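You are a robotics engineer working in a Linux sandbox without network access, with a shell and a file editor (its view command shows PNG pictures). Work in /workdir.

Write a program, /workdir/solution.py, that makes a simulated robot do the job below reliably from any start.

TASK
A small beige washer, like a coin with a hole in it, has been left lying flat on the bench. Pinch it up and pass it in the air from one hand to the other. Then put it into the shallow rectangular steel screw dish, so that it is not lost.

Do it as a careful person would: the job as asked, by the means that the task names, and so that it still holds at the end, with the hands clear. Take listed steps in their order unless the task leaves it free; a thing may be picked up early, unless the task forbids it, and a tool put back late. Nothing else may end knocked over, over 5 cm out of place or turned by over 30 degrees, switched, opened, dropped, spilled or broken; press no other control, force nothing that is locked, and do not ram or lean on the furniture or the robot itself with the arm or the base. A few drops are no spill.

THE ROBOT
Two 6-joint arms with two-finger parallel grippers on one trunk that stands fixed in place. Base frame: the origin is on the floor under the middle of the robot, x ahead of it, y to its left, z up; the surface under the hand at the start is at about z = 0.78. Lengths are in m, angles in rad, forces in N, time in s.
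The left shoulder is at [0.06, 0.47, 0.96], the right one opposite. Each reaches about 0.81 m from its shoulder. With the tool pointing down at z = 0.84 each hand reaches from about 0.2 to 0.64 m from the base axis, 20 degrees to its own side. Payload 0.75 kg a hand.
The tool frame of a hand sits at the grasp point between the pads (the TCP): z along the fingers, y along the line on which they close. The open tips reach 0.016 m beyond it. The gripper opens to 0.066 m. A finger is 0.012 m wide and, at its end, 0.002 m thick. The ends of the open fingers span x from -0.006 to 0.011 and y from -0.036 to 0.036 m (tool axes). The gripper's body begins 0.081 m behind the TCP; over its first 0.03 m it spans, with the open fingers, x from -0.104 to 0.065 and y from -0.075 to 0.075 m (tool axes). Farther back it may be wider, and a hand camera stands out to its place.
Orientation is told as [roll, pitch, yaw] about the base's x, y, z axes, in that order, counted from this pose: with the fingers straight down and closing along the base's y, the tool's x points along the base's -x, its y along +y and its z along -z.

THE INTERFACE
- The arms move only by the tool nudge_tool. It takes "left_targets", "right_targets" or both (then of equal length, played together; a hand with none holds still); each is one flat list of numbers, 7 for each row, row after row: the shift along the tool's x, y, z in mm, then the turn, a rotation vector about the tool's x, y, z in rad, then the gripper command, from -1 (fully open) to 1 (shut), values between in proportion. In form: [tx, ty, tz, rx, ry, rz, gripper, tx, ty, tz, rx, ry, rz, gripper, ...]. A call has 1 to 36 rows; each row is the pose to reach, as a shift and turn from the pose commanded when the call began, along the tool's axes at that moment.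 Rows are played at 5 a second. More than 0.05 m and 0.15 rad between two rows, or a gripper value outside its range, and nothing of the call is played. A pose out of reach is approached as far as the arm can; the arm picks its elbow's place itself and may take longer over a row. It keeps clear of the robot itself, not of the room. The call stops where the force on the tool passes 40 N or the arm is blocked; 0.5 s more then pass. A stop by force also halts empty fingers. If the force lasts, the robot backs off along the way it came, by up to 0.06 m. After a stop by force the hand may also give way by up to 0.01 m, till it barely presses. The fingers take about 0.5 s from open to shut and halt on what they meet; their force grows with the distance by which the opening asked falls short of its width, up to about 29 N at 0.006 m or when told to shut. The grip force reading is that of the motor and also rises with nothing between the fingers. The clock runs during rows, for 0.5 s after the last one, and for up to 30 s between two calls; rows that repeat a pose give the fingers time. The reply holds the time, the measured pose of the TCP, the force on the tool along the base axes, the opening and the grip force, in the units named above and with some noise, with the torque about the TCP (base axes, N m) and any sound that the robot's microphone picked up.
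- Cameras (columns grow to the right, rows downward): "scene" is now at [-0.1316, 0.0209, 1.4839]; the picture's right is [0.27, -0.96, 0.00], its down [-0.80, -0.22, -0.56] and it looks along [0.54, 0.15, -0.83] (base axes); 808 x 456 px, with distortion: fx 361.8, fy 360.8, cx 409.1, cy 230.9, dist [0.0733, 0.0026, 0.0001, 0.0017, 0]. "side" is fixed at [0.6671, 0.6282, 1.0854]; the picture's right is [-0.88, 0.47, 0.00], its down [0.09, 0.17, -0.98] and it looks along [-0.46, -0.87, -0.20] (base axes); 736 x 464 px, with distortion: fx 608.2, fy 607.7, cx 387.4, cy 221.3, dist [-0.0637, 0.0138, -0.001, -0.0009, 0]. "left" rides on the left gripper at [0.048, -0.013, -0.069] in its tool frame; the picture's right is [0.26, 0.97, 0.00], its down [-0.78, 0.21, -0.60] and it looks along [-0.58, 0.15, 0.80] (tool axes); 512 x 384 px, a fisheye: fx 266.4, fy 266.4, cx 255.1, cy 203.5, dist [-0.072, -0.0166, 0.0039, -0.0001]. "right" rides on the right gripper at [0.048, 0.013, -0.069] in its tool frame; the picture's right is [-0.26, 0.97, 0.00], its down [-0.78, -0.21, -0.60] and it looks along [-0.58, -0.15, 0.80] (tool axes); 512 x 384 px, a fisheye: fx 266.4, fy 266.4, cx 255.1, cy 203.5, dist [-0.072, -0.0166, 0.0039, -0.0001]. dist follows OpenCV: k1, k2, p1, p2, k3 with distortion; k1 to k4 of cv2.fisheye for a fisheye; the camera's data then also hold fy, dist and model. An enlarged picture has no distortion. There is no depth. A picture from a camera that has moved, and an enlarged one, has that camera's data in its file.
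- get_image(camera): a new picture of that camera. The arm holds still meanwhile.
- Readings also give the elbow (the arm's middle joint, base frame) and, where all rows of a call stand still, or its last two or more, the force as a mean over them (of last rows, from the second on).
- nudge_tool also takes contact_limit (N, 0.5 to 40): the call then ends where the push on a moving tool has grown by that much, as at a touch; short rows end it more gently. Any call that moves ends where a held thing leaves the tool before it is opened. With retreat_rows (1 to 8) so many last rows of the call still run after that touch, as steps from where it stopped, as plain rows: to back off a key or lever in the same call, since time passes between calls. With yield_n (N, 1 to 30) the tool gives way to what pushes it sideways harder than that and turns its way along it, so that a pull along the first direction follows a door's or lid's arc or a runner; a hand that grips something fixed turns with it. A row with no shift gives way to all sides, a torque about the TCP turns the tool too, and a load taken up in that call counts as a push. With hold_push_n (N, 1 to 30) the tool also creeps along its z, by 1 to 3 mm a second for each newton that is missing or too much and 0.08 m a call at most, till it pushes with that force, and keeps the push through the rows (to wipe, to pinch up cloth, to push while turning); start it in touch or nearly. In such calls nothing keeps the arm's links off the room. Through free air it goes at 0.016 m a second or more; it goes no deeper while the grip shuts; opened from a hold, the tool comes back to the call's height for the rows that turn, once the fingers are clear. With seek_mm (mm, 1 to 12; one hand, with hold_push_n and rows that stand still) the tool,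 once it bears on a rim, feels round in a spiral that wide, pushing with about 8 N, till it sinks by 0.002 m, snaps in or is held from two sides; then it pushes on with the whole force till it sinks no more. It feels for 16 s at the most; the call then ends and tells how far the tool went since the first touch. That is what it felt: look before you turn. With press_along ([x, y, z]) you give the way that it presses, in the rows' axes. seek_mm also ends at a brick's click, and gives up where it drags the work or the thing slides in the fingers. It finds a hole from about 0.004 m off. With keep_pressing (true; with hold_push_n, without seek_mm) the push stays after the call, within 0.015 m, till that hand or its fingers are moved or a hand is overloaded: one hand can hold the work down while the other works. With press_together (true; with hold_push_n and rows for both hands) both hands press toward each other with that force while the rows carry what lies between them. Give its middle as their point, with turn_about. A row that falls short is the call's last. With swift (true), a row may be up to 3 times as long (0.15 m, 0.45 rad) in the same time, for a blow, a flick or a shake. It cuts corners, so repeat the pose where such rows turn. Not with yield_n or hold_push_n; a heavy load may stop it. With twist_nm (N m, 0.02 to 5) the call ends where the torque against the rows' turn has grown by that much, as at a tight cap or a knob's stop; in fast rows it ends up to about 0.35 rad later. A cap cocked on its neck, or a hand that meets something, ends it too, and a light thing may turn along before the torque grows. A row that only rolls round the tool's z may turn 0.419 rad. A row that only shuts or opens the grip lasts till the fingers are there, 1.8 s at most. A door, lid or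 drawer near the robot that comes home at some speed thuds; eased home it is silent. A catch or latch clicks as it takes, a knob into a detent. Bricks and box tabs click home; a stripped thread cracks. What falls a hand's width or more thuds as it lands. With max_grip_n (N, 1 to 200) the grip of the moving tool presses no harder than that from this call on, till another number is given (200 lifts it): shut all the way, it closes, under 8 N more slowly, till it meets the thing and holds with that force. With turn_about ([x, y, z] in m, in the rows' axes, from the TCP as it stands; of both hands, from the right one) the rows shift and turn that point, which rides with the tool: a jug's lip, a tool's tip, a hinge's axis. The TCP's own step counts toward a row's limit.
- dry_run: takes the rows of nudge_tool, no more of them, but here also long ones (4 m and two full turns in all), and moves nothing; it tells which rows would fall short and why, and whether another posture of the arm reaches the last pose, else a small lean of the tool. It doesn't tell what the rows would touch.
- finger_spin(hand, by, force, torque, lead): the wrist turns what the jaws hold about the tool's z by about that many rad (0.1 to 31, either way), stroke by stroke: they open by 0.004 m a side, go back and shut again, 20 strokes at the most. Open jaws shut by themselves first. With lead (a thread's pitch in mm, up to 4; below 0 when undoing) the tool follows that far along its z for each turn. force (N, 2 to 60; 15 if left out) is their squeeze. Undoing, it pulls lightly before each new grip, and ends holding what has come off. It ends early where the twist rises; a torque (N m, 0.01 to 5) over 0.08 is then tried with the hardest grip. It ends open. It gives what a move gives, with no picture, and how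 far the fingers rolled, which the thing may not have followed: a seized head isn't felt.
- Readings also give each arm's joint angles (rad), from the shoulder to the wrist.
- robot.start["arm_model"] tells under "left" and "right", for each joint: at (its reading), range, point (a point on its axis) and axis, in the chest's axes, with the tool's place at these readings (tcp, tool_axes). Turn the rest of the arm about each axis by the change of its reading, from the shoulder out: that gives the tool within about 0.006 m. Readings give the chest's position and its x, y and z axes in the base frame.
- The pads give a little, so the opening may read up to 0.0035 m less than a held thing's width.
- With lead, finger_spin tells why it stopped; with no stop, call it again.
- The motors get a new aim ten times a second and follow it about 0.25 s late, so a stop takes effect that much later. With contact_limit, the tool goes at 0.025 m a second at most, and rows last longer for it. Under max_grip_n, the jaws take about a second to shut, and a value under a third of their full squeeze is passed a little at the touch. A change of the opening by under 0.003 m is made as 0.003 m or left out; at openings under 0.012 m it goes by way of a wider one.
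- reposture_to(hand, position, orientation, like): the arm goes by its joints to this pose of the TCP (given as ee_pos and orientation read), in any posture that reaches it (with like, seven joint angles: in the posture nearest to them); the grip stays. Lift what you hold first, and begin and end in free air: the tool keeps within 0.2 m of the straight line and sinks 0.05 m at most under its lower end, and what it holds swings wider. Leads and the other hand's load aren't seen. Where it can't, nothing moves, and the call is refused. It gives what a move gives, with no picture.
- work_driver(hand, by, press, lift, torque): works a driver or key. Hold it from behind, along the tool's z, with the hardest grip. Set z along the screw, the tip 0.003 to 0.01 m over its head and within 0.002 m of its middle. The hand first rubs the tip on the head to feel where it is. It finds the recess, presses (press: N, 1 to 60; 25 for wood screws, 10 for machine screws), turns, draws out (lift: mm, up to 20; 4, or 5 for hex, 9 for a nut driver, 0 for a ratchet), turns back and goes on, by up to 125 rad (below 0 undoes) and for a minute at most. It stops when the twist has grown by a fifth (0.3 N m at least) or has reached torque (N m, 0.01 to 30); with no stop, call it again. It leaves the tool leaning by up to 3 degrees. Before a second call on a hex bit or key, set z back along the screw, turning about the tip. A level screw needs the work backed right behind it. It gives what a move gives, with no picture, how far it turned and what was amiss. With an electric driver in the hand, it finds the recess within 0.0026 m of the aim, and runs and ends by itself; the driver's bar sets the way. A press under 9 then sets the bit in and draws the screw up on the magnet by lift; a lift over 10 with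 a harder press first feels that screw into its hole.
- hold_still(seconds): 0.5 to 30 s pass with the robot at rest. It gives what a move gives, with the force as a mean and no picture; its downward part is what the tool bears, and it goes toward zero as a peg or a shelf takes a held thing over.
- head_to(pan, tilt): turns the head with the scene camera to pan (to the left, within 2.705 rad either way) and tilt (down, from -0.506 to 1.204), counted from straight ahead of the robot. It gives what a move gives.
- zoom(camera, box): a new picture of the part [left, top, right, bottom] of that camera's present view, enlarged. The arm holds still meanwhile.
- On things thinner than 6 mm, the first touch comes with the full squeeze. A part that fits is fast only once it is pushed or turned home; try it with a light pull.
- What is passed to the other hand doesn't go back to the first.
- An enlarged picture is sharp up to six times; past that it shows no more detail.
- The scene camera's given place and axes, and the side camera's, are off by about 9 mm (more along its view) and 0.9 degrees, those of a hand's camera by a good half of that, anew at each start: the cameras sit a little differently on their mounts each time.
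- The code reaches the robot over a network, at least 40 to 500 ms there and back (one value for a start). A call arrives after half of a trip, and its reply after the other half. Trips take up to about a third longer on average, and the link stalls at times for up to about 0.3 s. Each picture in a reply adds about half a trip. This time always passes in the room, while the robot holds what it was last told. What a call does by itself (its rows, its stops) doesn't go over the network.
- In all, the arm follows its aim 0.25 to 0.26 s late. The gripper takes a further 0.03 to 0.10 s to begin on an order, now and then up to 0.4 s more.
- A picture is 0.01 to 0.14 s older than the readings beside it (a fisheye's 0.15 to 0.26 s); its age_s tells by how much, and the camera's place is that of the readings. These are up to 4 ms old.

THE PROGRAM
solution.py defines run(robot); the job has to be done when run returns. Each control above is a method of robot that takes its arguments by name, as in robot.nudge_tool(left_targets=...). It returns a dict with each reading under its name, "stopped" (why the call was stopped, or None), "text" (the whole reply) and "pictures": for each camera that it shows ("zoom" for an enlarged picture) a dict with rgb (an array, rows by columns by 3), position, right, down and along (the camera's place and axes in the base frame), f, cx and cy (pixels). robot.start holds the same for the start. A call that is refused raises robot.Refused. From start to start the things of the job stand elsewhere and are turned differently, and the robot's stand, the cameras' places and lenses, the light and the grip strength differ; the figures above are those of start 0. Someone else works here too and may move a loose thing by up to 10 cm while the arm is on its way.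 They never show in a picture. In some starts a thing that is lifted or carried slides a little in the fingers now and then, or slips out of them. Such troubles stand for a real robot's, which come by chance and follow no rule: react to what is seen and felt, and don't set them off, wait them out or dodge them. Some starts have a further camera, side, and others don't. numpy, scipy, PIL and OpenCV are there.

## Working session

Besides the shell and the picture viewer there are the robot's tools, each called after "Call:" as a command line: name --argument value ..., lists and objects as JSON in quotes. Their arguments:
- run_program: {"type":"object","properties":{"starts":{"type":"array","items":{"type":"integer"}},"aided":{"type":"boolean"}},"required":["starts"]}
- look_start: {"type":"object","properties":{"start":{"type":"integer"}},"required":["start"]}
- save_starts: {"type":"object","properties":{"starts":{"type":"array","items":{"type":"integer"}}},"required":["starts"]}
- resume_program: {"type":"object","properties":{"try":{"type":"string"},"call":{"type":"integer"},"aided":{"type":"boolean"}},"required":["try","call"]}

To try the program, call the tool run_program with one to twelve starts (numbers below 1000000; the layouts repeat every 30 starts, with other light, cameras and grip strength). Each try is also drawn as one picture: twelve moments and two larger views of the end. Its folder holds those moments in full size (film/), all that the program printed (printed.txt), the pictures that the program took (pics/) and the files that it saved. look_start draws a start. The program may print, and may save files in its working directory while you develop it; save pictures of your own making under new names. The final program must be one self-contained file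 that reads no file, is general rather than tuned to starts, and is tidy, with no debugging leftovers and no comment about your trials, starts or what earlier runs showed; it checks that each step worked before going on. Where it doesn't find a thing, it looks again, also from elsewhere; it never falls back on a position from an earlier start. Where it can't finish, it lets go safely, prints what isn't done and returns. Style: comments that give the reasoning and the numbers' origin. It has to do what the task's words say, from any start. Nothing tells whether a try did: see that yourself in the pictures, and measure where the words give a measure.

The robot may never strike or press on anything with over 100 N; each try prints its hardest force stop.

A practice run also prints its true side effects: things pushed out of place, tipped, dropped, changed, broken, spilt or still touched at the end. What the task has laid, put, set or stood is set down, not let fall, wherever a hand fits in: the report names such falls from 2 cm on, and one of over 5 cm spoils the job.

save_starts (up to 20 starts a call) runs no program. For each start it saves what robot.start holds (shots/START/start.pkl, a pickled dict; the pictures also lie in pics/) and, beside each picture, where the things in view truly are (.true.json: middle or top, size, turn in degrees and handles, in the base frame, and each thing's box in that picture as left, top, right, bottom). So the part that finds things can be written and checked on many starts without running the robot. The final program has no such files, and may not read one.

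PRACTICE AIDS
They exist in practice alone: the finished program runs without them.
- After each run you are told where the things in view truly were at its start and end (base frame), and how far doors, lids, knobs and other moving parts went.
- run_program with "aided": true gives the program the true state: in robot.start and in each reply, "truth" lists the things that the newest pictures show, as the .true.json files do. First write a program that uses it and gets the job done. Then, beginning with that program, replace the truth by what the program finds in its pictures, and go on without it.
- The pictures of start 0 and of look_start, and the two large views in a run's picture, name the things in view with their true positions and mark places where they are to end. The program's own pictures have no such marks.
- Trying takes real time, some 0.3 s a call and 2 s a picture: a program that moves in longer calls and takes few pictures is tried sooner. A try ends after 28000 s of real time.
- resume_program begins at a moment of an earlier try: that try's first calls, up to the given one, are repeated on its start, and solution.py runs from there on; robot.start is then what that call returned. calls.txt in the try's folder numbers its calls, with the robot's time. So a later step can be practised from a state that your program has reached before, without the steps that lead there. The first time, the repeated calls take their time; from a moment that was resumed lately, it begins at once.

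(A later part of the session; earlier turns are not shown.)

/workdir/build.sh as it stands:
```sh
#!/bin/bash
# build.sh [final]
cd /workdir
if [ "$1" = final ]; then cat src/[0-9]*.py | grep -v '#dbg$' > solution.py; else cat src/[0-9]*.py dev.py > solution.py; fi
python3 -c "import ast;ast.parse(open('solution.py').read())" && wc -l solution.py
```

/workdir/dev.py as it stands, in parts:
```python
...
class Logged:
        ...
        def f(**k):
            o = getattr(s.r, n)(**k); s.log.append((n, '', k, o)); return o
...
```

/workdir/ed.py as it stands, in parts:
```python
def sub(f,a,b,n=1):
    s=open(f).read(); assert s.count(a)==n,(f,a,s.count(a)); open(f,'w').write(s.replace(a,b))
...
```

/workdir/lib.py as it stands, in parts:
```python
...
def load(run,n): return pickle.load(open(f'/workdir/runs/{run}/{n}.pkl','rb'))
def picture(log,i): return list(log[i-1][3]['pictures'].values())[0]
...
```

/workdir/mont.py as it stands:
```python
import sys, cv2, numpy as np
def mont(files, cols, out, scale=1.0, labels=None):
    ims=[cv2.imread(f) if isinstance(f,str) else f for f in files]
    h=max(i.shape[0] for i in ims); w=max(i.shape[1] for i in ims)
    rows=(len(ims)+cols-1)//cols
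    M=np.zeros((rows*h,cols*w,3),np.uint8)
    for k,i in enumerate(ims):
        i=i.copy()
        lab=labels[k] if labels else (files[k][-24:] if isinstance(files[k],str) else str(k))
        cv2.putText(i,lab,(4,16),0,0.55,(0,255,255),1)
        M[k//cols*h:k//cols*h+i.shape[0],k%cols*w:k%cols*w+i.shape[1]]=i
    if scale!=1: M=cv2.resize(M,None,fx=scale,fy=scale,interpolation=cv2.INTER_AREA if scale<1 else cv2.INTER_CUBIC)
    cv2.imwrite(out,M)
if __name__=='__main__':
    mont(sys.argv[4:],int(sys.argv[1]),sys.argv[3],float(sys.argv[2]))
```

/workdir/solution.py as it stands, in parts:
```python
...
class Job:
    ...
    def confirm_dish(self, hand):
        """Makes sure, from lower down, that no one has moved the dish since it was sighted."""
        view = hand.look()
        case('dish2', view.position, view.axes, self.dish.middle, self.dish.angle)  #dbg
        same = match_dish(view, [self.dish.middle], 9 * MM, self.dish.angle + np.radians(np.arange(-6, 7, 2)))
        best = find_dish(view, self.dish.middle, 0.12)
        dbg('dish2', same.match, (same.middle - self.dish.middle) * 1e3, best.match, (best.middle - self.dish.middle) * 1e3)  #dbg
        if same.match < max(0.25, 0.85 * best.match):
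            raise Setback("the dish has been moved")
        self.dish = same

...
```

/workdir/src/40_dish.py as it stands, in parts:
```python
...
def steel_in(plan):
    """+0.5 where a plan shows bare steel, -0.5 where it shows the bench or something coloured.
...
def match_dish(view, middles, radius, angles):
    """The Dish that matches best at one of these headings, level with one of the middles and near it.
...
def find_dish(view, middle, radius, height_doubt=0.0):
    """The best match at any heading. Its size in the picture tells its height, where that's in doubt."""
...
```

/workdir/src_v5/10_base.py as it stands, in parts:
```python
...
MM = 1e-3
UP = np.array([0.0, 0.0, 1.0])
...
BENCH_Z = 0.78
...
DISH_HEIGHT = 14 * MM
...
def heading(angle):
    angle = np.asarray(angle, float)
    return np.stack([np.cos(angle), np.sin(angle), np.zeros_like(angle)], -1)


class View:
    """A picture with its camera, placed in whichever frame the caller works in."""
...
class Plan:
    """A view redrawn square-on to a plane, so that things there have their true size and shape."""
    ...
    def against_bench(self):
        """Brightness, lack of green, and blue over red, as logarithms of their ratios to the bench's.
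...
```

Call:
run_program --starts '[4,10]'

```text
start 4: the program ran to its end; ended at 186 s after 102 calls; force stops 0; side effects: none; picture: runs/020_start4/film.png
truly, at the start (base frame, m): washer middle [0.349, 0.01, 0.781], turned 24.0 degrees; screw dish top [0.54, -0.05, 0.783], turned -90.0 degrees; fan rotor middle [0.447, -0.31, 0.885], turned to -0.0 degrees (shut 0.0, open 360.0); fume fan middle [0.45, -0.31, 0.867], turned -90.0 degrees; fume fan switch middle [0.409, -0.265, 0.802], turned to -12.0 degrees (shut -12.0, open 12.0); fume fan plug middle [0.49, -0.453, 0.88], turned 180.0 degrees; scorched fuse middle [0.371, -0.18, 0.783], turned -60.0 degrees; black test lead middle [0.399, 0.139, 0.789]; battery middle [0.35, -0.112, 0.787], turned 5.0 degrees; red test lead middle [0.367, 0.269, 0.793]; fume fan cord middle [0.479, -0.42, 0.802]; bench power supply switch middle [0.614, -0.274, 0.814], turned to -12.0 degrees (shut -12.0, open 12.0); voltage dial middle [0.606, -0.328, 0.813], turned to 0.0 degrees (shut 0.0, open 270.0); black meter plug middle [0.388, 0.308, 0.812], turned -84.0 degrees; battery middle [0.35, -0.038, 0.787], turned -10.0 degrees; red meter plug middle [0.401, 0.309, 0.812], turned -84.0 degrees
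truly, at the end (base frame, m): washer middle [0.546, -0.027, 0.785], turned -82.0 degrees; screw dish top [0.541, -0.049, 0.783], turned -90.0 degrees; fan rotor middle [0.447, -0.31, 0.885], turned to -0.0 degrees (shut 0.0, open 360.0); black meter plug middle [0.388, 0.308, 0.812], turned -84.0 degrees; red meter plug middle [0.401, 0.309, 0.812], turned -84.0 degrees; fume fan middle [0.45, -0.31, 0.867], turned -90.0 degrees; red test lead middle [0.367, 0.269, 0.793]; fume fan switch middle [0.409, -0.265, 0.802], turned to -12.0 degrees (shut -12.0, open 12.0); multimeter dial middle [0.431, 0.338, 0.81], turned to 0.0 degrees (shut 0.0, open 324.0); fume fan plug middle [0.49, -0.453, 0.88], turned 180.0 degrees; red test probe middle [0.441, 0.385, 0.81], turned -91.0 degrees; scorched fuse middle [0.371, -0.18, 0.783], turned -60.0 degrees; multimeter middle [0.436, 0.339, 0.794], turned -84.0 degrees; black test lead middle [0.399, 0.139, 0.789]; battery middle [0.35, -0.112, 0.787], turned 5.0 degrees; fume fan cord middle [0.479, -0.42, 0.802]
truly, parts that move: fan rotor turns from 0 (shut) to 360 (open) degrees: -0 at the start, -0 to -0 on the way, -0 at the end; fume fan switch turns from -12 (shut) to 12 (open) degrees: -12 at the start, -12 to -12 on the way, -12 at the end; bench power supply switch turns from -12 (shut) to 12 (open) degrees: -12 at the start, -12 to -12 on the way, -12 at the end; voltage dial turns from 0 (shut) to 270 (open) degrees: 0 at the start, 0 to 0 on the way, 0 at the end; multimeter dial turns from 0 (shut) to 324 (open) degrees: 0 at the start, 0 to 0 on the way, 0 at the end; soldering station switch turns from -12 (shut) to 12 (open) degrees: -12 at the start, -12 to -12 on the way, -12 at the end
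scenario ('farput',)
handicap 11.778128266086
Setback: the dish has been moved.
Setback: the dish has been moved.
Setback: the dish has been moved.
Done: the washer was passed from hand to hand and lies in the dish.

start 10: the program ran to its end; ended at 178 s after 76 calls; force stops 0; side effects: none; picture: runs/020_start10/film.png
truly, at the start (base frame, m): washer middle [0.464, 0.06, 0.781], turned 10.0 degrees; screw dish top [0.54, 0.05, 0.783], turned -90.0 degrees; black test lead middle [0.399, 0.239, 0.789]; fan rotor middle [0.447, -0.21, 0.885], turned to -0.0 degrees (shut 0.0, open 360.0); red test lead middle [0.367, 0.369, 0.793]; battery middle [0.35, 0.062, 0.787], turned -10.0 degrees; battery middle [0.35, -0.012, 0.787], turned 5.0 degrees; scorched fuse middle [0.371, -0.08, 0.783], turned -60.0 degrees; black meter plug middle [0.388, 0.408, 0.812], turned -84.0 degrees; red meter plug middle [0.401, 0.409, 0.812], turned -84.0 degrees; fume fan switch middle [0.409, -0.165, 0.802], turned to -12.0 degrees (shut -12.0, open 12.0); fume fan middle [0.45, -0.21, 0.867], turned -90.0 degrees; fork terminal middle [0.51, 0.342, 0.785], turned -90.0 degrees; multimeter dial middle [0.431, 0.438, 0.81], turned to 0.0 degrees (shut 0.0, open 324.0); black test probe middle [0.561, 0.31, 0.785], turned -148.0 degrees; multimeter middle [0.436, 0.439, 0.794], turned -84.0 degrees
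truly, at the end (base frame, m): washer middle [0.532, 0.034, 0.785], turned 72.0 degrees; screw dish top [0.54, 0.048, 0.783], turned -90.0 degrees; fan rotor middle [0.447, -0.21, 0.885], turned to -0.0 degrees (shut 0.0, open 360.0); fume fan plug middle [0.49, -0.353, 0.88], turned 180.0 degrees; black meter plug middle [0.388, 0.408, 0.812], turned -84.0 degrees; red test lead middle [0.367, 0.369, 0.793]; red meter plug middle [0.401, 0.409, 0.812], turned -84.0 degrees; fume fan middle [0.45, -0.21, 0.867], turned -90.0 degrees; black test lead middle [0.399, 0.239, 0.789]; fume fan switch middle [0.409, -0.165, 0.802], turned to -12.0 degrees (shut -12.0, open 12.0); multimeter dial middle [0.431, 0.438, 0.81], turned to 0.0 degrees (shut 0.0, open 324.0); fume fan cord middle [0.479, -0.32, 0.802]; multimeter middle [0.436, 0.439, 0.794], turned -84.0 degrees; red test probe middle [0.441, 0.485, 0.81], turned -91.0 degrees; battery middle [0.35, 0.062, 0.787], turned -10.0 degrees; scorched fuse middle [0.371, -0.08, 0.783], turned -60.0 degrees
truly, parts that move: fan rotor turns from 0 (shut) to 360 (open) degrees: -0 at the start, -0 to -0 on the way, -0 at the end; fume fan switch turns from -12 (shut) to 12 (open) degrees: -12 at the start, -12 to -12 on the way, -12 at the end; multimeter dial turns from 0 (shut) to 324 (open) degrees: 0 at the start, 0 to 0 on the way, 0 at the end; bench power supply switch turns from -12 (shut) to 12 (open) degrees: -12 at the start, -12 to -12 on the way, -12 at the end; soldering station switch turns from -12 (shut) to 12 (open) degrees: -12 at the start, -12 to -12 on the way, -12 at the end; temperature dial turns from 0 (shut) to 270 (open) degrees: 0 at the start, 0 to 0 on the way, 0 at the end; voltage dial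 turns from 0 (shut) to 270 (open) degrees: 0 at the start, 0 to 0 on the way, 0 at the end
scenario ('farput',)
handicap 16.111243622284352
Done: the washer was passed from hand to hand and lies in the dish.
```

```bash
cd /workdir; ./brief.sh 020; grep -n -E "dish|SETBACK|down at|survey" runs/020_start4/dbg.txt | cut -c1-230; cat showdish.py
```

```text
== runs/020_start10
5:S1.62/0.53 0.91 28:L[0.1 0.2 0.9] -15 48:M[-0.1 -1.1 0.6] D0.94 61:SLID[ 0.1, -0.2, 2.5] d0.65 d0.42 down-29 d0.82
== runs/020_start4
5:S1.37/0.54 0.77 29:L[-2.6 0.6 0.5] -10 37:L[-1.4 0.2 0.4] -10 57:M[ 0.6 -0.8 0.2] D0.82 d0.21 72:SETBACK the dish has been moved D0.72 d0.24 78:SETBACK the dish has been moved D0.82 d0.19 84:SETBACK the dish has been moved D0.65 d0.34 d0.36 down-22 d0.43
3:[5] survey [(1.373246956268421, array([0.348, 0.005, 0.78 ]), True), (0.5360204725238766, array([0.662, 0.032, 0.78 ]), False), (0.48850755722985256, array([0.602, 0.313, 0.78 ]), False)] 0.7711 [537.  -55.5 794. ] 90
143:[69] dish 0.8205 [539.04 -49.53 778.  ] 88
151:[72] dish2 0.2137 [ 3.  -7.5  0. ] 0.155 [ 3.  -7.5  0. ]
152:[72] SETBACK the dish has been moved
156:[75] dish 0.7202 [543.32 -46.29 780.  ] 88
164:[78] dish2 0.2375 [ 1.5 -6.   0. ] 0.06523 [ 4.5 -6.   0. ]
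165:[78] SETBACK the dish has been moved
169:[81] dish 0.822 [537.75 -51.31 778.  ] 88
177:[84] dish2 0.1851 [ 4.5 -4.5  0. ] 0.06925 [ 4.5 -6.   0. ]
178:[84] SETBACK the dish has been moved
182:[87] dish 0.6515 [547.92 -44.28 784.  ] 89
190:[90] dish2 0.3397 [ 0. -6.  0.] 0.1918 [ 1.5 -4.5  0. ]
196:[97] dish2 0.363 [ 0.  -1.5  0. ] 0.3381 [ 0.  -1.5  0. ]
197:[97] down at [-3.36 28.26  8.34] -21.8
199:[100] dish2 0.4271 [0. 6. 0.] 0.4183 [0. 6. 0.]
206:[101] in dish (array([-0.141, 24.179, 10.739]), -25.861288826173265)
from lib import *
def outline(d):
    a=np.radians(np.arange(0,360,3)); u=heading(a); lo,hi=np.zeros(len(a)),np.full(len(a),0.08)
    for _ in range(20):
        m=(lo+hi)/2; o=d.outside(d.middle+u*m[:,None])>0; hi=np.where(o,m,hi); lo=np.where(o,lo,m)
    return d.middle+u*lo[:,None]
ims=[];lab=[]
for run in sys.argv[1:]:
    L=load(run,'log')
    for n,k,a in load(run,'cases'):
        if k in('dish','dish2'):
            v=View(picture(L,n),a[0],a[1])
            d=find_dish(v,np.r_[a[2][:2],BENCH_Z+DISH_HEIGHT],0.14,24*MM) if k=='dish' else match_dish(v,[a[2]],9*MM,a[3]+np.radians(np.arange(-6,7,2)))
            im=np.ascontiguousarray(v.picture['rgb'][...,::-1]).copy()
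            for p in v.project(outline(d)): cv2.circle(im,tuple(int(x) for x in np.round(np.clip(p,-9,2000))),1,(0,0,255),-1)
            ims.append(im); lab.append('%s %d %.2f'%(run[-7:],n,d.match))
mont(ims,4,'v/a.png',0.75,lab)
```

```bash
cd /workdir; python3 showdish.py runs/020_start4 && ls v/a.png
```

```text
Traceback (most recent call last):
  File "/workdir/showdish.py", line 9, in <module>
    L=load(run,'log')
  File "/workdir/lib.py", line 9, in load
    def load(run,n): return pickle.load(open(f'/workdir/runs/{run}/{n}.pkl','rb'))
                                        ~~~~^^^^^^^^^^^^^^^^^^^^^^^^^^^^^^^^^^^^^
FileNotFoundError: [Errno 2] No such file or directory: '/workdir/runs/runs/020_start4/log.pkl'
```

View /workdir/v/a.png

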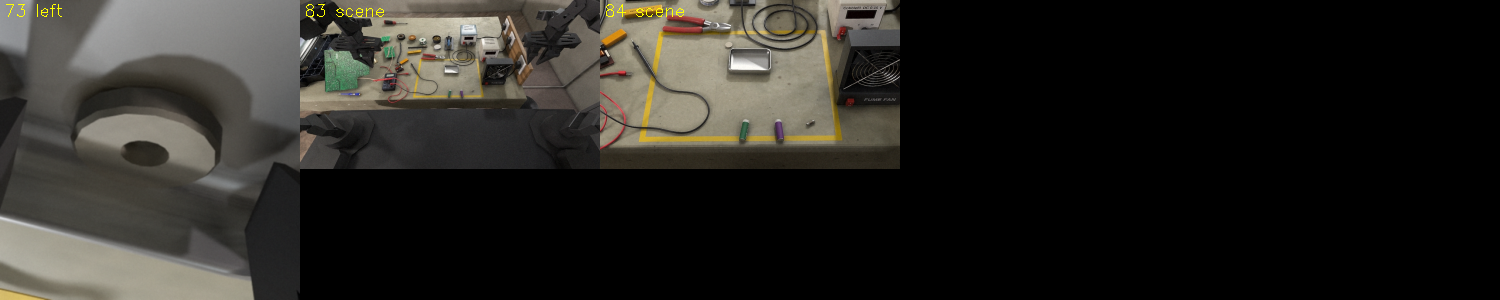

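```bash
cd /workdir; python3 showdish.py 020_start4 020_start10 && ls v/a.png
```

```text
v/a.png
```

View /workdir/v/a.png

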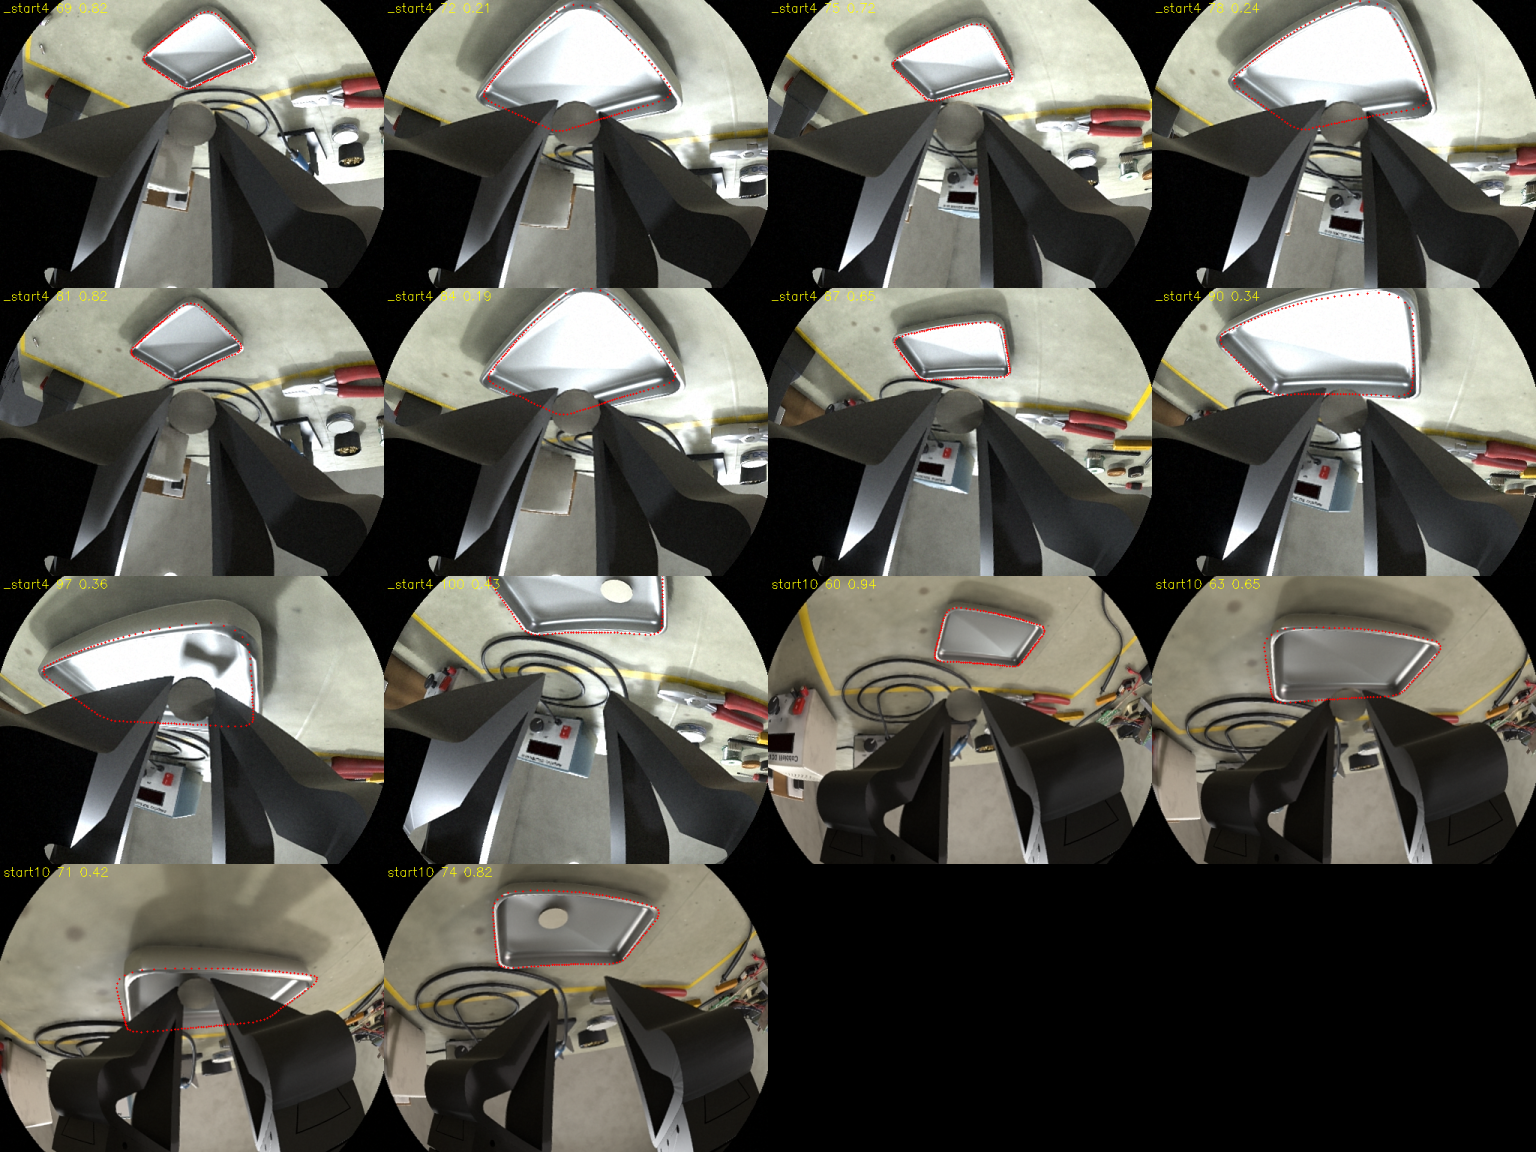

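```bash
cd /workdir; cat lib.py; cat > t_glare.py <<'E'
from lib import *
ims=[];lab=[]
for run in sys.argv[1:]:
    L=load(run,'log')
    for n,k,a in load(run,'cases'):
        if k in('dish','dish2'):
            v=View(picture(L,n),a[0],a[1])
            p=Plan(v,a[2],np.eye(3),0.09,0.75*MM)
            s=steel_in(p)
            ims.append(np.uint8(p.rgb[...,::-1])); lab.append('%s %d'%(run[-7:],n))
            ims.append(np.uint8(np.repeat((s[...,None]+.5)*255,3,-1))); lab.append('')
            if k=='dish2':
                sight=a[2]-v.position
                print(n,[ (int(dz*1e3),round(match_dish(v,[a[2]+dz*UP],12*MM,a[3]+np.radians(np.arange(-6,7,2))).match,2)) for dz in np.arange(-12,17,4)*MM])
mont(ims,8,'v/a.png',0.8,lab)
E
python3 t_glare.py 020_start4 020_start10
```

```text
import pickle,time,sys,glob,os
VERB=[False]
def dbg(*a):
    if VERB[0]: print(*a)
def case(*a): pass
for f in sorted(glob.glob('/workdir/src/[0-9]*.py')): exec(compile(open(f).read(),f,'exec'))
from mont import mont
np.set_printoptions(linewidth=220,suppress=True,precision=2)
def load(run,n): return pickle.load(open(f'/workdir/runs/{run}/{n}.pkl','rb'))
def picture(log,i): return list(log[i-1][3]['pictures'].values())[0]
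def overlay(v,size=320):
    D=DEBUG; c=D['pose'][0]; u=v.project(c); k=int(14*MM*v.focal[0]/np.linalg.norm(c-v.position)); s=size/(2*k)
    im=cv2.getRectSubPix(np.ascontiguousarray(v.picture['rgb'][...,::-1]),(2*k,2*k),(float(u[0]),float(u[1]))); im=cv2.resize(im,(size,size))
    for rr,m in zip(D['rays'],D['mis']):
        for p,e in zip(v.project(v.position+rr),m): cv2.circle(im,tuple(int(a) for a in np.round((p-u+k)*s-0.5)),1,(0,255,0) if abs(e)<0.12e-3 else (0,0,255),-1)
    return im
def dish_overlay(v,r):
    im=np.ascontiguousarray(v.picture['rgb'][...,::-1]).copy(); A=frame(UP,heading(r[2]))
    a=np.radians(np.arange(0,360,3)); d=heading(a); lo,hi=np.zeros(len(a)),np.full(len(a),0.08)
    for _ in range(20):
        m=(lo+hi)/2; o=off_rim(d*m[:,None])>0; hi=np.where(o,m,hi); lo=np.where(o,lo,m)
    for p in v.project(r[1]+(d*lo[:,None])@A.T): cv2.circle(im,tuple(int(x) for x in np.round(np.clip(p,-9,2000))),1,(0,0,255),-1)
    return im
72 [(-12, np.float64(0.09)), (-8, np.float64(0.16)), (-4, np.float64(0.24)), (0, np.float64(0.25)), (4, np.float64(0.36)), (8, np.float64(0.46)), (12, np.float64(0.38)), (16, np.float64(0.28))]
78 [(-12, np.float64(0.06)), (-8, np.float64(0.07)), (-4, np.float64(0.27)), (0, np.float64(0.3)), (4, np.float64(0.45)), (8, np.float64(0.44)), (12, np.float64(0.35)), (16, np.float64(0.3))]
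84 [(-12, np.float64(0.07)), (-8, np.float64(0.09)), (-4, np.float64(0.21)), (0, np.float64(0.23)), (4, np.float64(0.35)), (8, np.float64(0.45)), (12, np.float64(0.39)), (16, np.float64(0.26))]
90 [(-12, np.float64(0.05)), (-8, np.float64(0.03)), (-4, np.float64(0.28)), (0, np.float64(0.42)), (4, np.float64(0.58)), (8, np.float64(0.43)), (12, np.float64(0.33)), (16, np.float64(0.32))]
97 [(-12, np.float64(0.19)), (-8, np.float64(0.24)), (-4, np.float64(0.31)), (0, np.float64(0.39)), (4, np.float64(0.4)), (8, np.float64(0.37)), (12, np.float64(0.28)), (16, np.float64(0.2))]
100 [(-12, np.float64(0.41)), (-8, np.float64(0.42)), (-4, np.float64(0.37)), (0, np.float64(0.44)), (4, np.float64(0.45)), (8, np.float64(0.38)), (12, np.float64(0.3)), (16, np.float64(0.25))]
63 [(-12, np.float64(0.49)), (-8, np.float64(0.52)), (-4, np.float64(0.59)), (0, np.float64(0.65)), (4, np.float64(0.51)), (8, np.float64(0.34)), (12, np.float64(0.33)), (16, np.float64(0.28))]
71 [(-12, np.float64(0.3)), (-8, np.float64(0.31)), (-4, np.float64(0.35)), (0, np.float64(0.42)), (4, np.float64(0.35)), (8, np.float64(0.19)), (12, np.float64(0.05)), (16, np.float64(0.08))]
74 [(-12, np.float64(0.48)), (-8, np.float64(0.5)), (-4, np.float64(0.7)), (0, np.float64(0.82)), (4, np.float64(0.66)), (8, np.float64(0.46)), (12, np.float64(0.36)), (16, np.float64(0.35))]
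```

View /workdir/v/a.png

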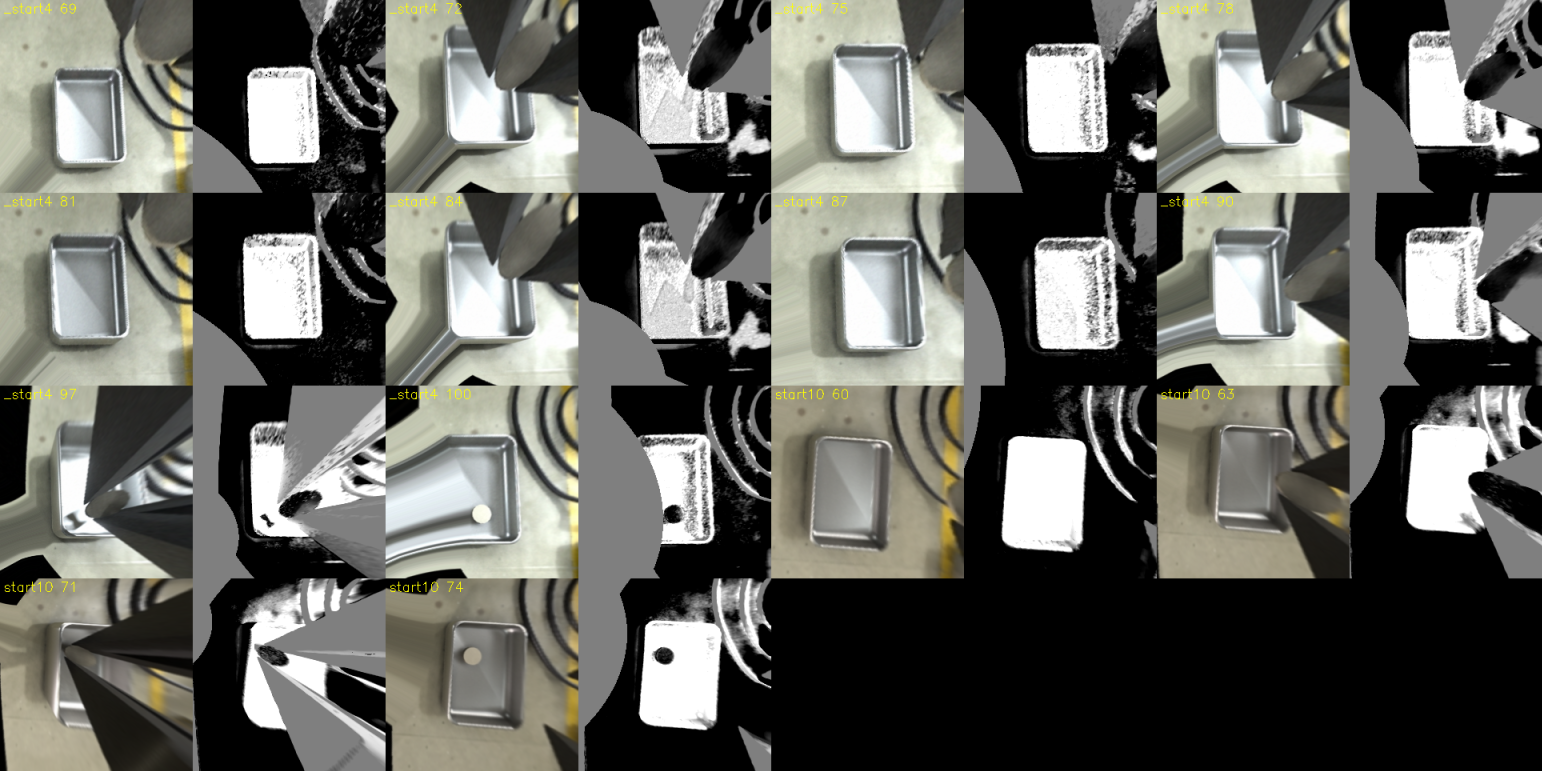

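```bash
cd /workdir; cat > t_glare2.py <<'E'
from lib import *
ims=[];lab=[]
for run,ns in (('020_start4',(69,72,87)),('020_start10',(60,))):
    L=load(run,'log')
    for n,k,a in load(run,'cases'):
        if k in('dish','dish2') and n in ns:
            v=View(picture(L,n),a[0],a[1])
            p=Plan(v,a[2],np.eye(3),0.09,0.5*MM)
            b,t,bl=p.against_bench()
            ims.append(np.uint8(p.rgb[...,::-1])); lab.append('%s %d'%(run[-7:],n))
            for c,nm in ((t/0.042,'tint'),(bl/0.14,'blue'),(t/0.042-bl/0.14,'diff')):
                ims.append(cv2.applyColorMap(np.uint8(np.clip((c+1)/3,0,1)*255),cv2.COLORMAP_JET)); lab.append(nm)
mont(ims,4,'v/a.png',0.8,lab)
E
python3 t_glare2.py; ls t_*.py
```

```text
t_col.py
t_col2.py
t_col3.py
t_col4.py
t_col5.py
t_col6.py
t_dish.py
t_dish2.py
t_dish3.py
t_env.py
t_fit.py
t_glare.py
t_glare2.py
t_kin.py
t_near.py
t_obs.py
t_plan.py
t_right.py
t_ring.py
t_slip.py
t_surv.py
t_tips.py
```

View /workdir/v/a.png

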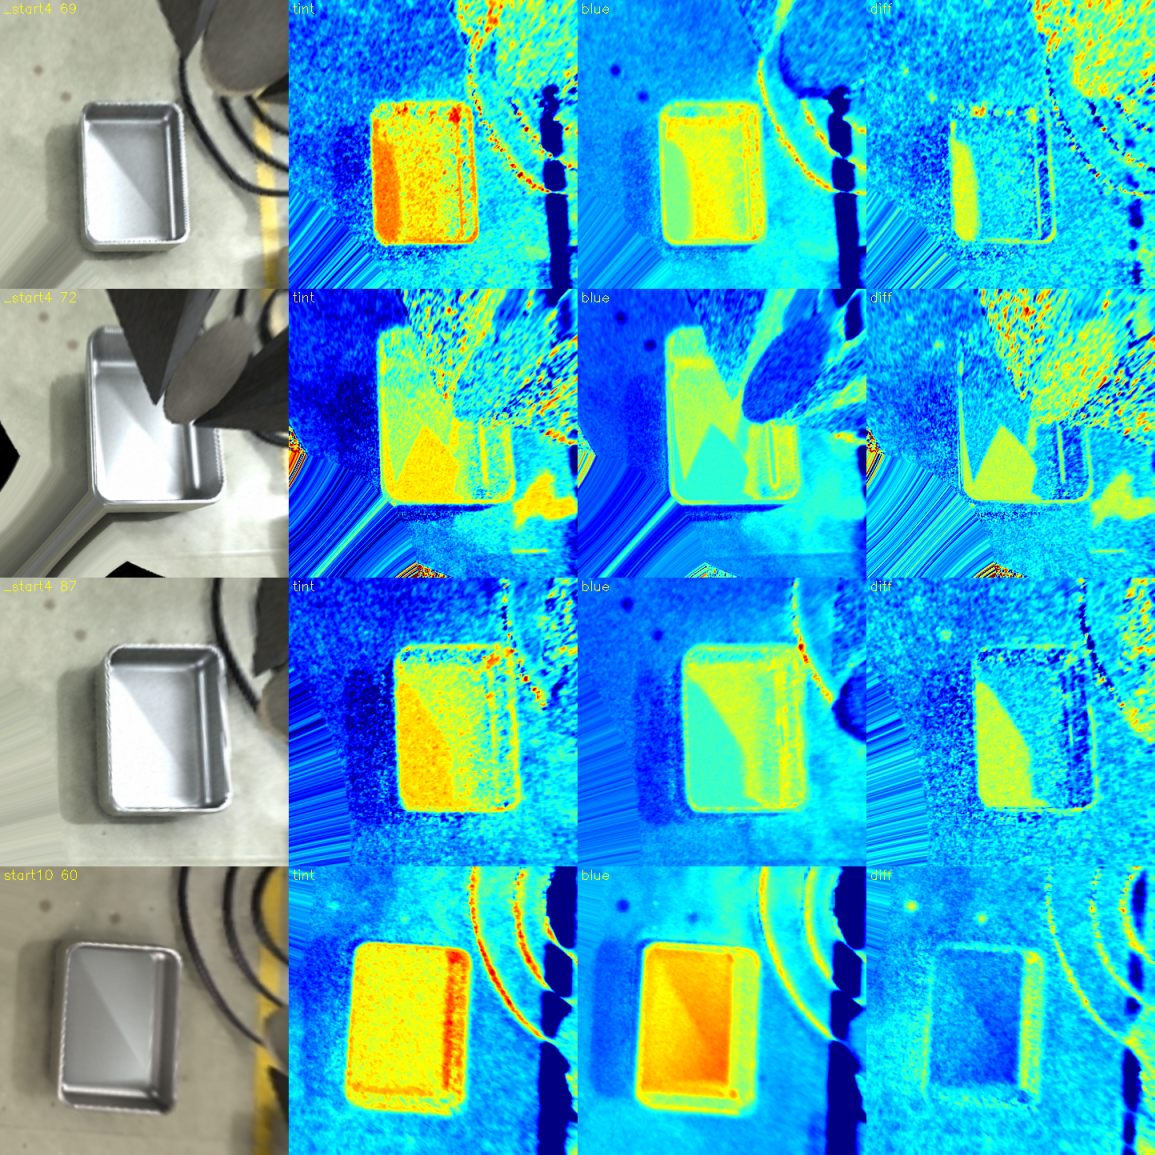

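```bash
cd /workdir; cat > t_conf.py <<'E'
from lib import *
import glob
for d in sorted(glob.glob('runs/017*')+glob.glob('runs/019*')+glob.glob('runs/020*')):
    run=d[5:]
    try: L=load(run,'log'); C=load(run,'cases')
    except Exception as e: continue
    out=[]; cur=None
    for n,k,a in C:
        if k=='dish':
            v=View(picture(L,n),a[0],a[1]); cur=old=find_dish(v,np.r_[a[2][:2],BENCH_Z+DISH_HEIGHT],0.14,24*MM); out.append('| D%.2f'%cur.match)
        if k=='dish2' and cur is not None:
            v=View(picture(L,n),a[0],a[1]); ang=np.radians(np.arange(-6,7,2))
            old=match_dish(v,[old.middle],9*MM,old.angle+ang)
            new=match_dish(v,cur.middle+np.arange(-8,9,4)[:,None]*MM*UP,9*MM,cur.angle+ang)
            # what a dish that is 30 mm elsewhere would give
            wrong=max(match_dish(v,cur.middle+0.03*heading(h)+np.arange(-8,9,4)[:,None]*MM*UP,9*MM,cur.angle+ang[::2]).match for h in np.arange(4)*np.pi/2+cur.angle)
            out.append('%.2f>%.2f(w%.2f)%s'%(old.match,new.match,wrong,np.round((new.middle-old.middle)*1e3).astype(int)))
            cur=new
    print(run,' '.join(out),flush=True)
E
time python3 t_conf.py
```

```text
017_start31 | D0.66 0.41>0.55(w0.23)[ 2  2 -4] 0.37>0.45(w0.20)[ 5  2 -4] 0.53>0.64(w0.33)[ 2 -2 -4]
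017_start32 | D0.33 0.08>0.12(w0.09)[ 3 -6 -8] | D0.29 0.26>0.32(w0.30)[-9  3  8] 0.33>0.32(w0.27)[-8 10  8] 0.17>0.12(w0.25)[-25  25   0]
017_start33 | D0.85 0.47>0.55(w0.25)[ 3 -2 -4] 0.45>0.51(w0.29)[ 0  2 -4] 0.63>0.63(w0.32)[0 0 0]
017_start37 | D0.93 0.71>0.71(w0.31)[0 0 0] 0.59>0.59(w0.29)[0 0 0] 0.70>0.70(w0.34)[0 0 0]
017_start38 | D0.80 0.61>0.61(w0.30)[0 0 0] 0.53>0.53(w0.25)[0 0 0] 0.69>0.69(w0.31)[0 0 0]
017_start39 | D0.67 0.59>0.59(w0.26)[0 0 0] 0.50>0.50(w0.28)[0 0 0] 0.65>0.65(w0.33)[0 0 0]
017_start43 
017_start45 | D0.90 0.55>0.57(w0.33)[ 5  6 -8] 0.48>0.49(w0.35)[ 3 -1 -4] 0.74>0.79(w0.48)[ 3  2 -4]
017_start48 | D0.91 0.55>0.57(w0.27)[-2  0  4] 0.48>0.53(w0.31)[-2  3  4] 0.72>0.74(w0.37)[0 0 0]
017_start58 | D0.95 0.69>0.69(w0.31)[0 0 0] 0.58>0.58(w0.28)[0 0 0] 0.69>0.69(w0.37)[0 0 0]
019_start34 | D0.89 0.82>0.82(w0.40)[ 3  0 -4] 0.62>0.62(w0.29)[0 0 0] 0.87>0.87(w0.40)[0 0 0]
019_start35 | D0.95 0.62>0.64(w0.30)[-3  2  4] 0.56>0.62(w0.28)[-3 -2  4] 0.65>0.65(w0.32)[0 0 0]
019_start36 | D0.81 0.57>0.61(w0.31)[-3  0  4] 0.48>0.56(w0.32)[-3  2  4] 0.66>0.72(w0.37)[-3 -2  4]
019_start40 | D0.85 0.70>0.70(w0.32)[0 0 0] 0.58>0.58(w0.25)[0 0 0] 0.59>0.59(w0.28)[0 0 0]
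019_start41 | D0.95 0.71>0.71(w0.32)[0 0 0] 0.58>0.58(w0.32)[0 0 0] 0.88>0.88(w0.42)[0 0 0]
019_start42 | D0.83 0.54>0.54(w0.29)[0 0 0] 0.49>0.56(w0.26)[-2  0  4] 0.59>0.59(w0.30)[0 0 0]
019_start44 | D0.74 0.61>0.61(w0.28)[0 0 0] 0.54>0.54(w0.27)[-2 -2  4] 0.73>0.73(w0.34)[0 0 0]
019_start46 | D0.89 0.69>0.69(w0.35)[0 0 0] 0.54>0.54(w0.30)[0 0 0] 0.64>0.64(w0.33)[0 0 0]
019_start47 | D0.82 0.49>0.49(w0.27)[ 3  3 -4] 0.49>0.53(w0.36)[ 2  3 -4] 0.60>0.59(w0.38)[0 0 0]
019_start49 | D0.79 0.55>0.61(w0.31)[-3  2  4] 0.53>0.56(w0.27)[-3 -2  4] 0.59>0.59(w0.34)[0 0 0]
019_start50 | D0.91 0.64>0.71(w0.30)[-3 -2  4] 0.51>0.63(w0.34)[-3  0  4] 0.75>0.77(w0.38)[-3 -2  4]
019_start62 | D0.92 0.65>0.68(w0.32)[-3 -2  4] 0.51>0.58(w0.31)[-2 -2  4] 0.80>0.84(w0.37)[-3 -2  4]
020_start10 | D0.94 0.65>0.65(w0.31)[0 0 0] 0.42>0.42(w0.34)[0 0 0] 0.82>0.82(w0.42)[0 0 0]
020_start4 | D0.82 0.21>0.41(w0.25)[-2  4  8] | D0.72 0.24>0.44(w0.25)[-1  3  8] | D0.82 0.19>0.40(w0.24)[-3  3  8] | D0.65 0.34>0.53(w0.23)[-3  3  4] 0.36>0.39(w0.26)[-3  3  4] 0.43>0.43(w0.28)[-3  3  4]
real	0m51.242s
user	0m50.236s
sys	0m0.622s
```

```bash
cd /workdir; cat ed.py; python3 - <<'E'
from ed import *
sub(J,'''        """Makes sure, from lower down, that no one has moved the dish since it was sighted."""''',
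'''        """Makes sure, from lower down, that no one has moved the dish, and refines its place and height."""''')
sub(J,'''        same = match_dish(view, [self.dish.middle], 9 * MM, self.dish.angle + np.radians(np.arange(-6, 7, 2)))
''','''        middles = self.dish.middle + np.arange(-8, 9, 4)[:, None] * MM * UP
        same = match_dish(view, middles, 9 * MM, self.dish.angle + np.radians(np.arange(-6, 7, 2)))
''')
sub(J,"if same.match < max(0.25, 0.85 * best.match):","if same.match < max(0.28, 0.85 * best.match):")
E
./build.sh; cat scen.py >> solution.py; echo "SCEN=[('relay',)]" >> solution.py
```

```text
def sub(f,a,b,n=1):
    s=open(f).read(); assert s.count(a)==n,(f,a,s.count(a)); open(f,'w').write(s.replace(a,b))
def between(f,a,b,new):
    s=open(f).read(); i=s.index(a); j=s.index(b,i) if b else len(s); open(f,'w').write(s[:i]+new+s[j:])
B='src/10_base.py'; T='src/20_tips.py'; W='src/30_washer.py'; D='src/40_dish.py'; H='src/50_hand.py'; P='src/60_plan.py'; J='src/70_job.py'
1432 solution.py
```

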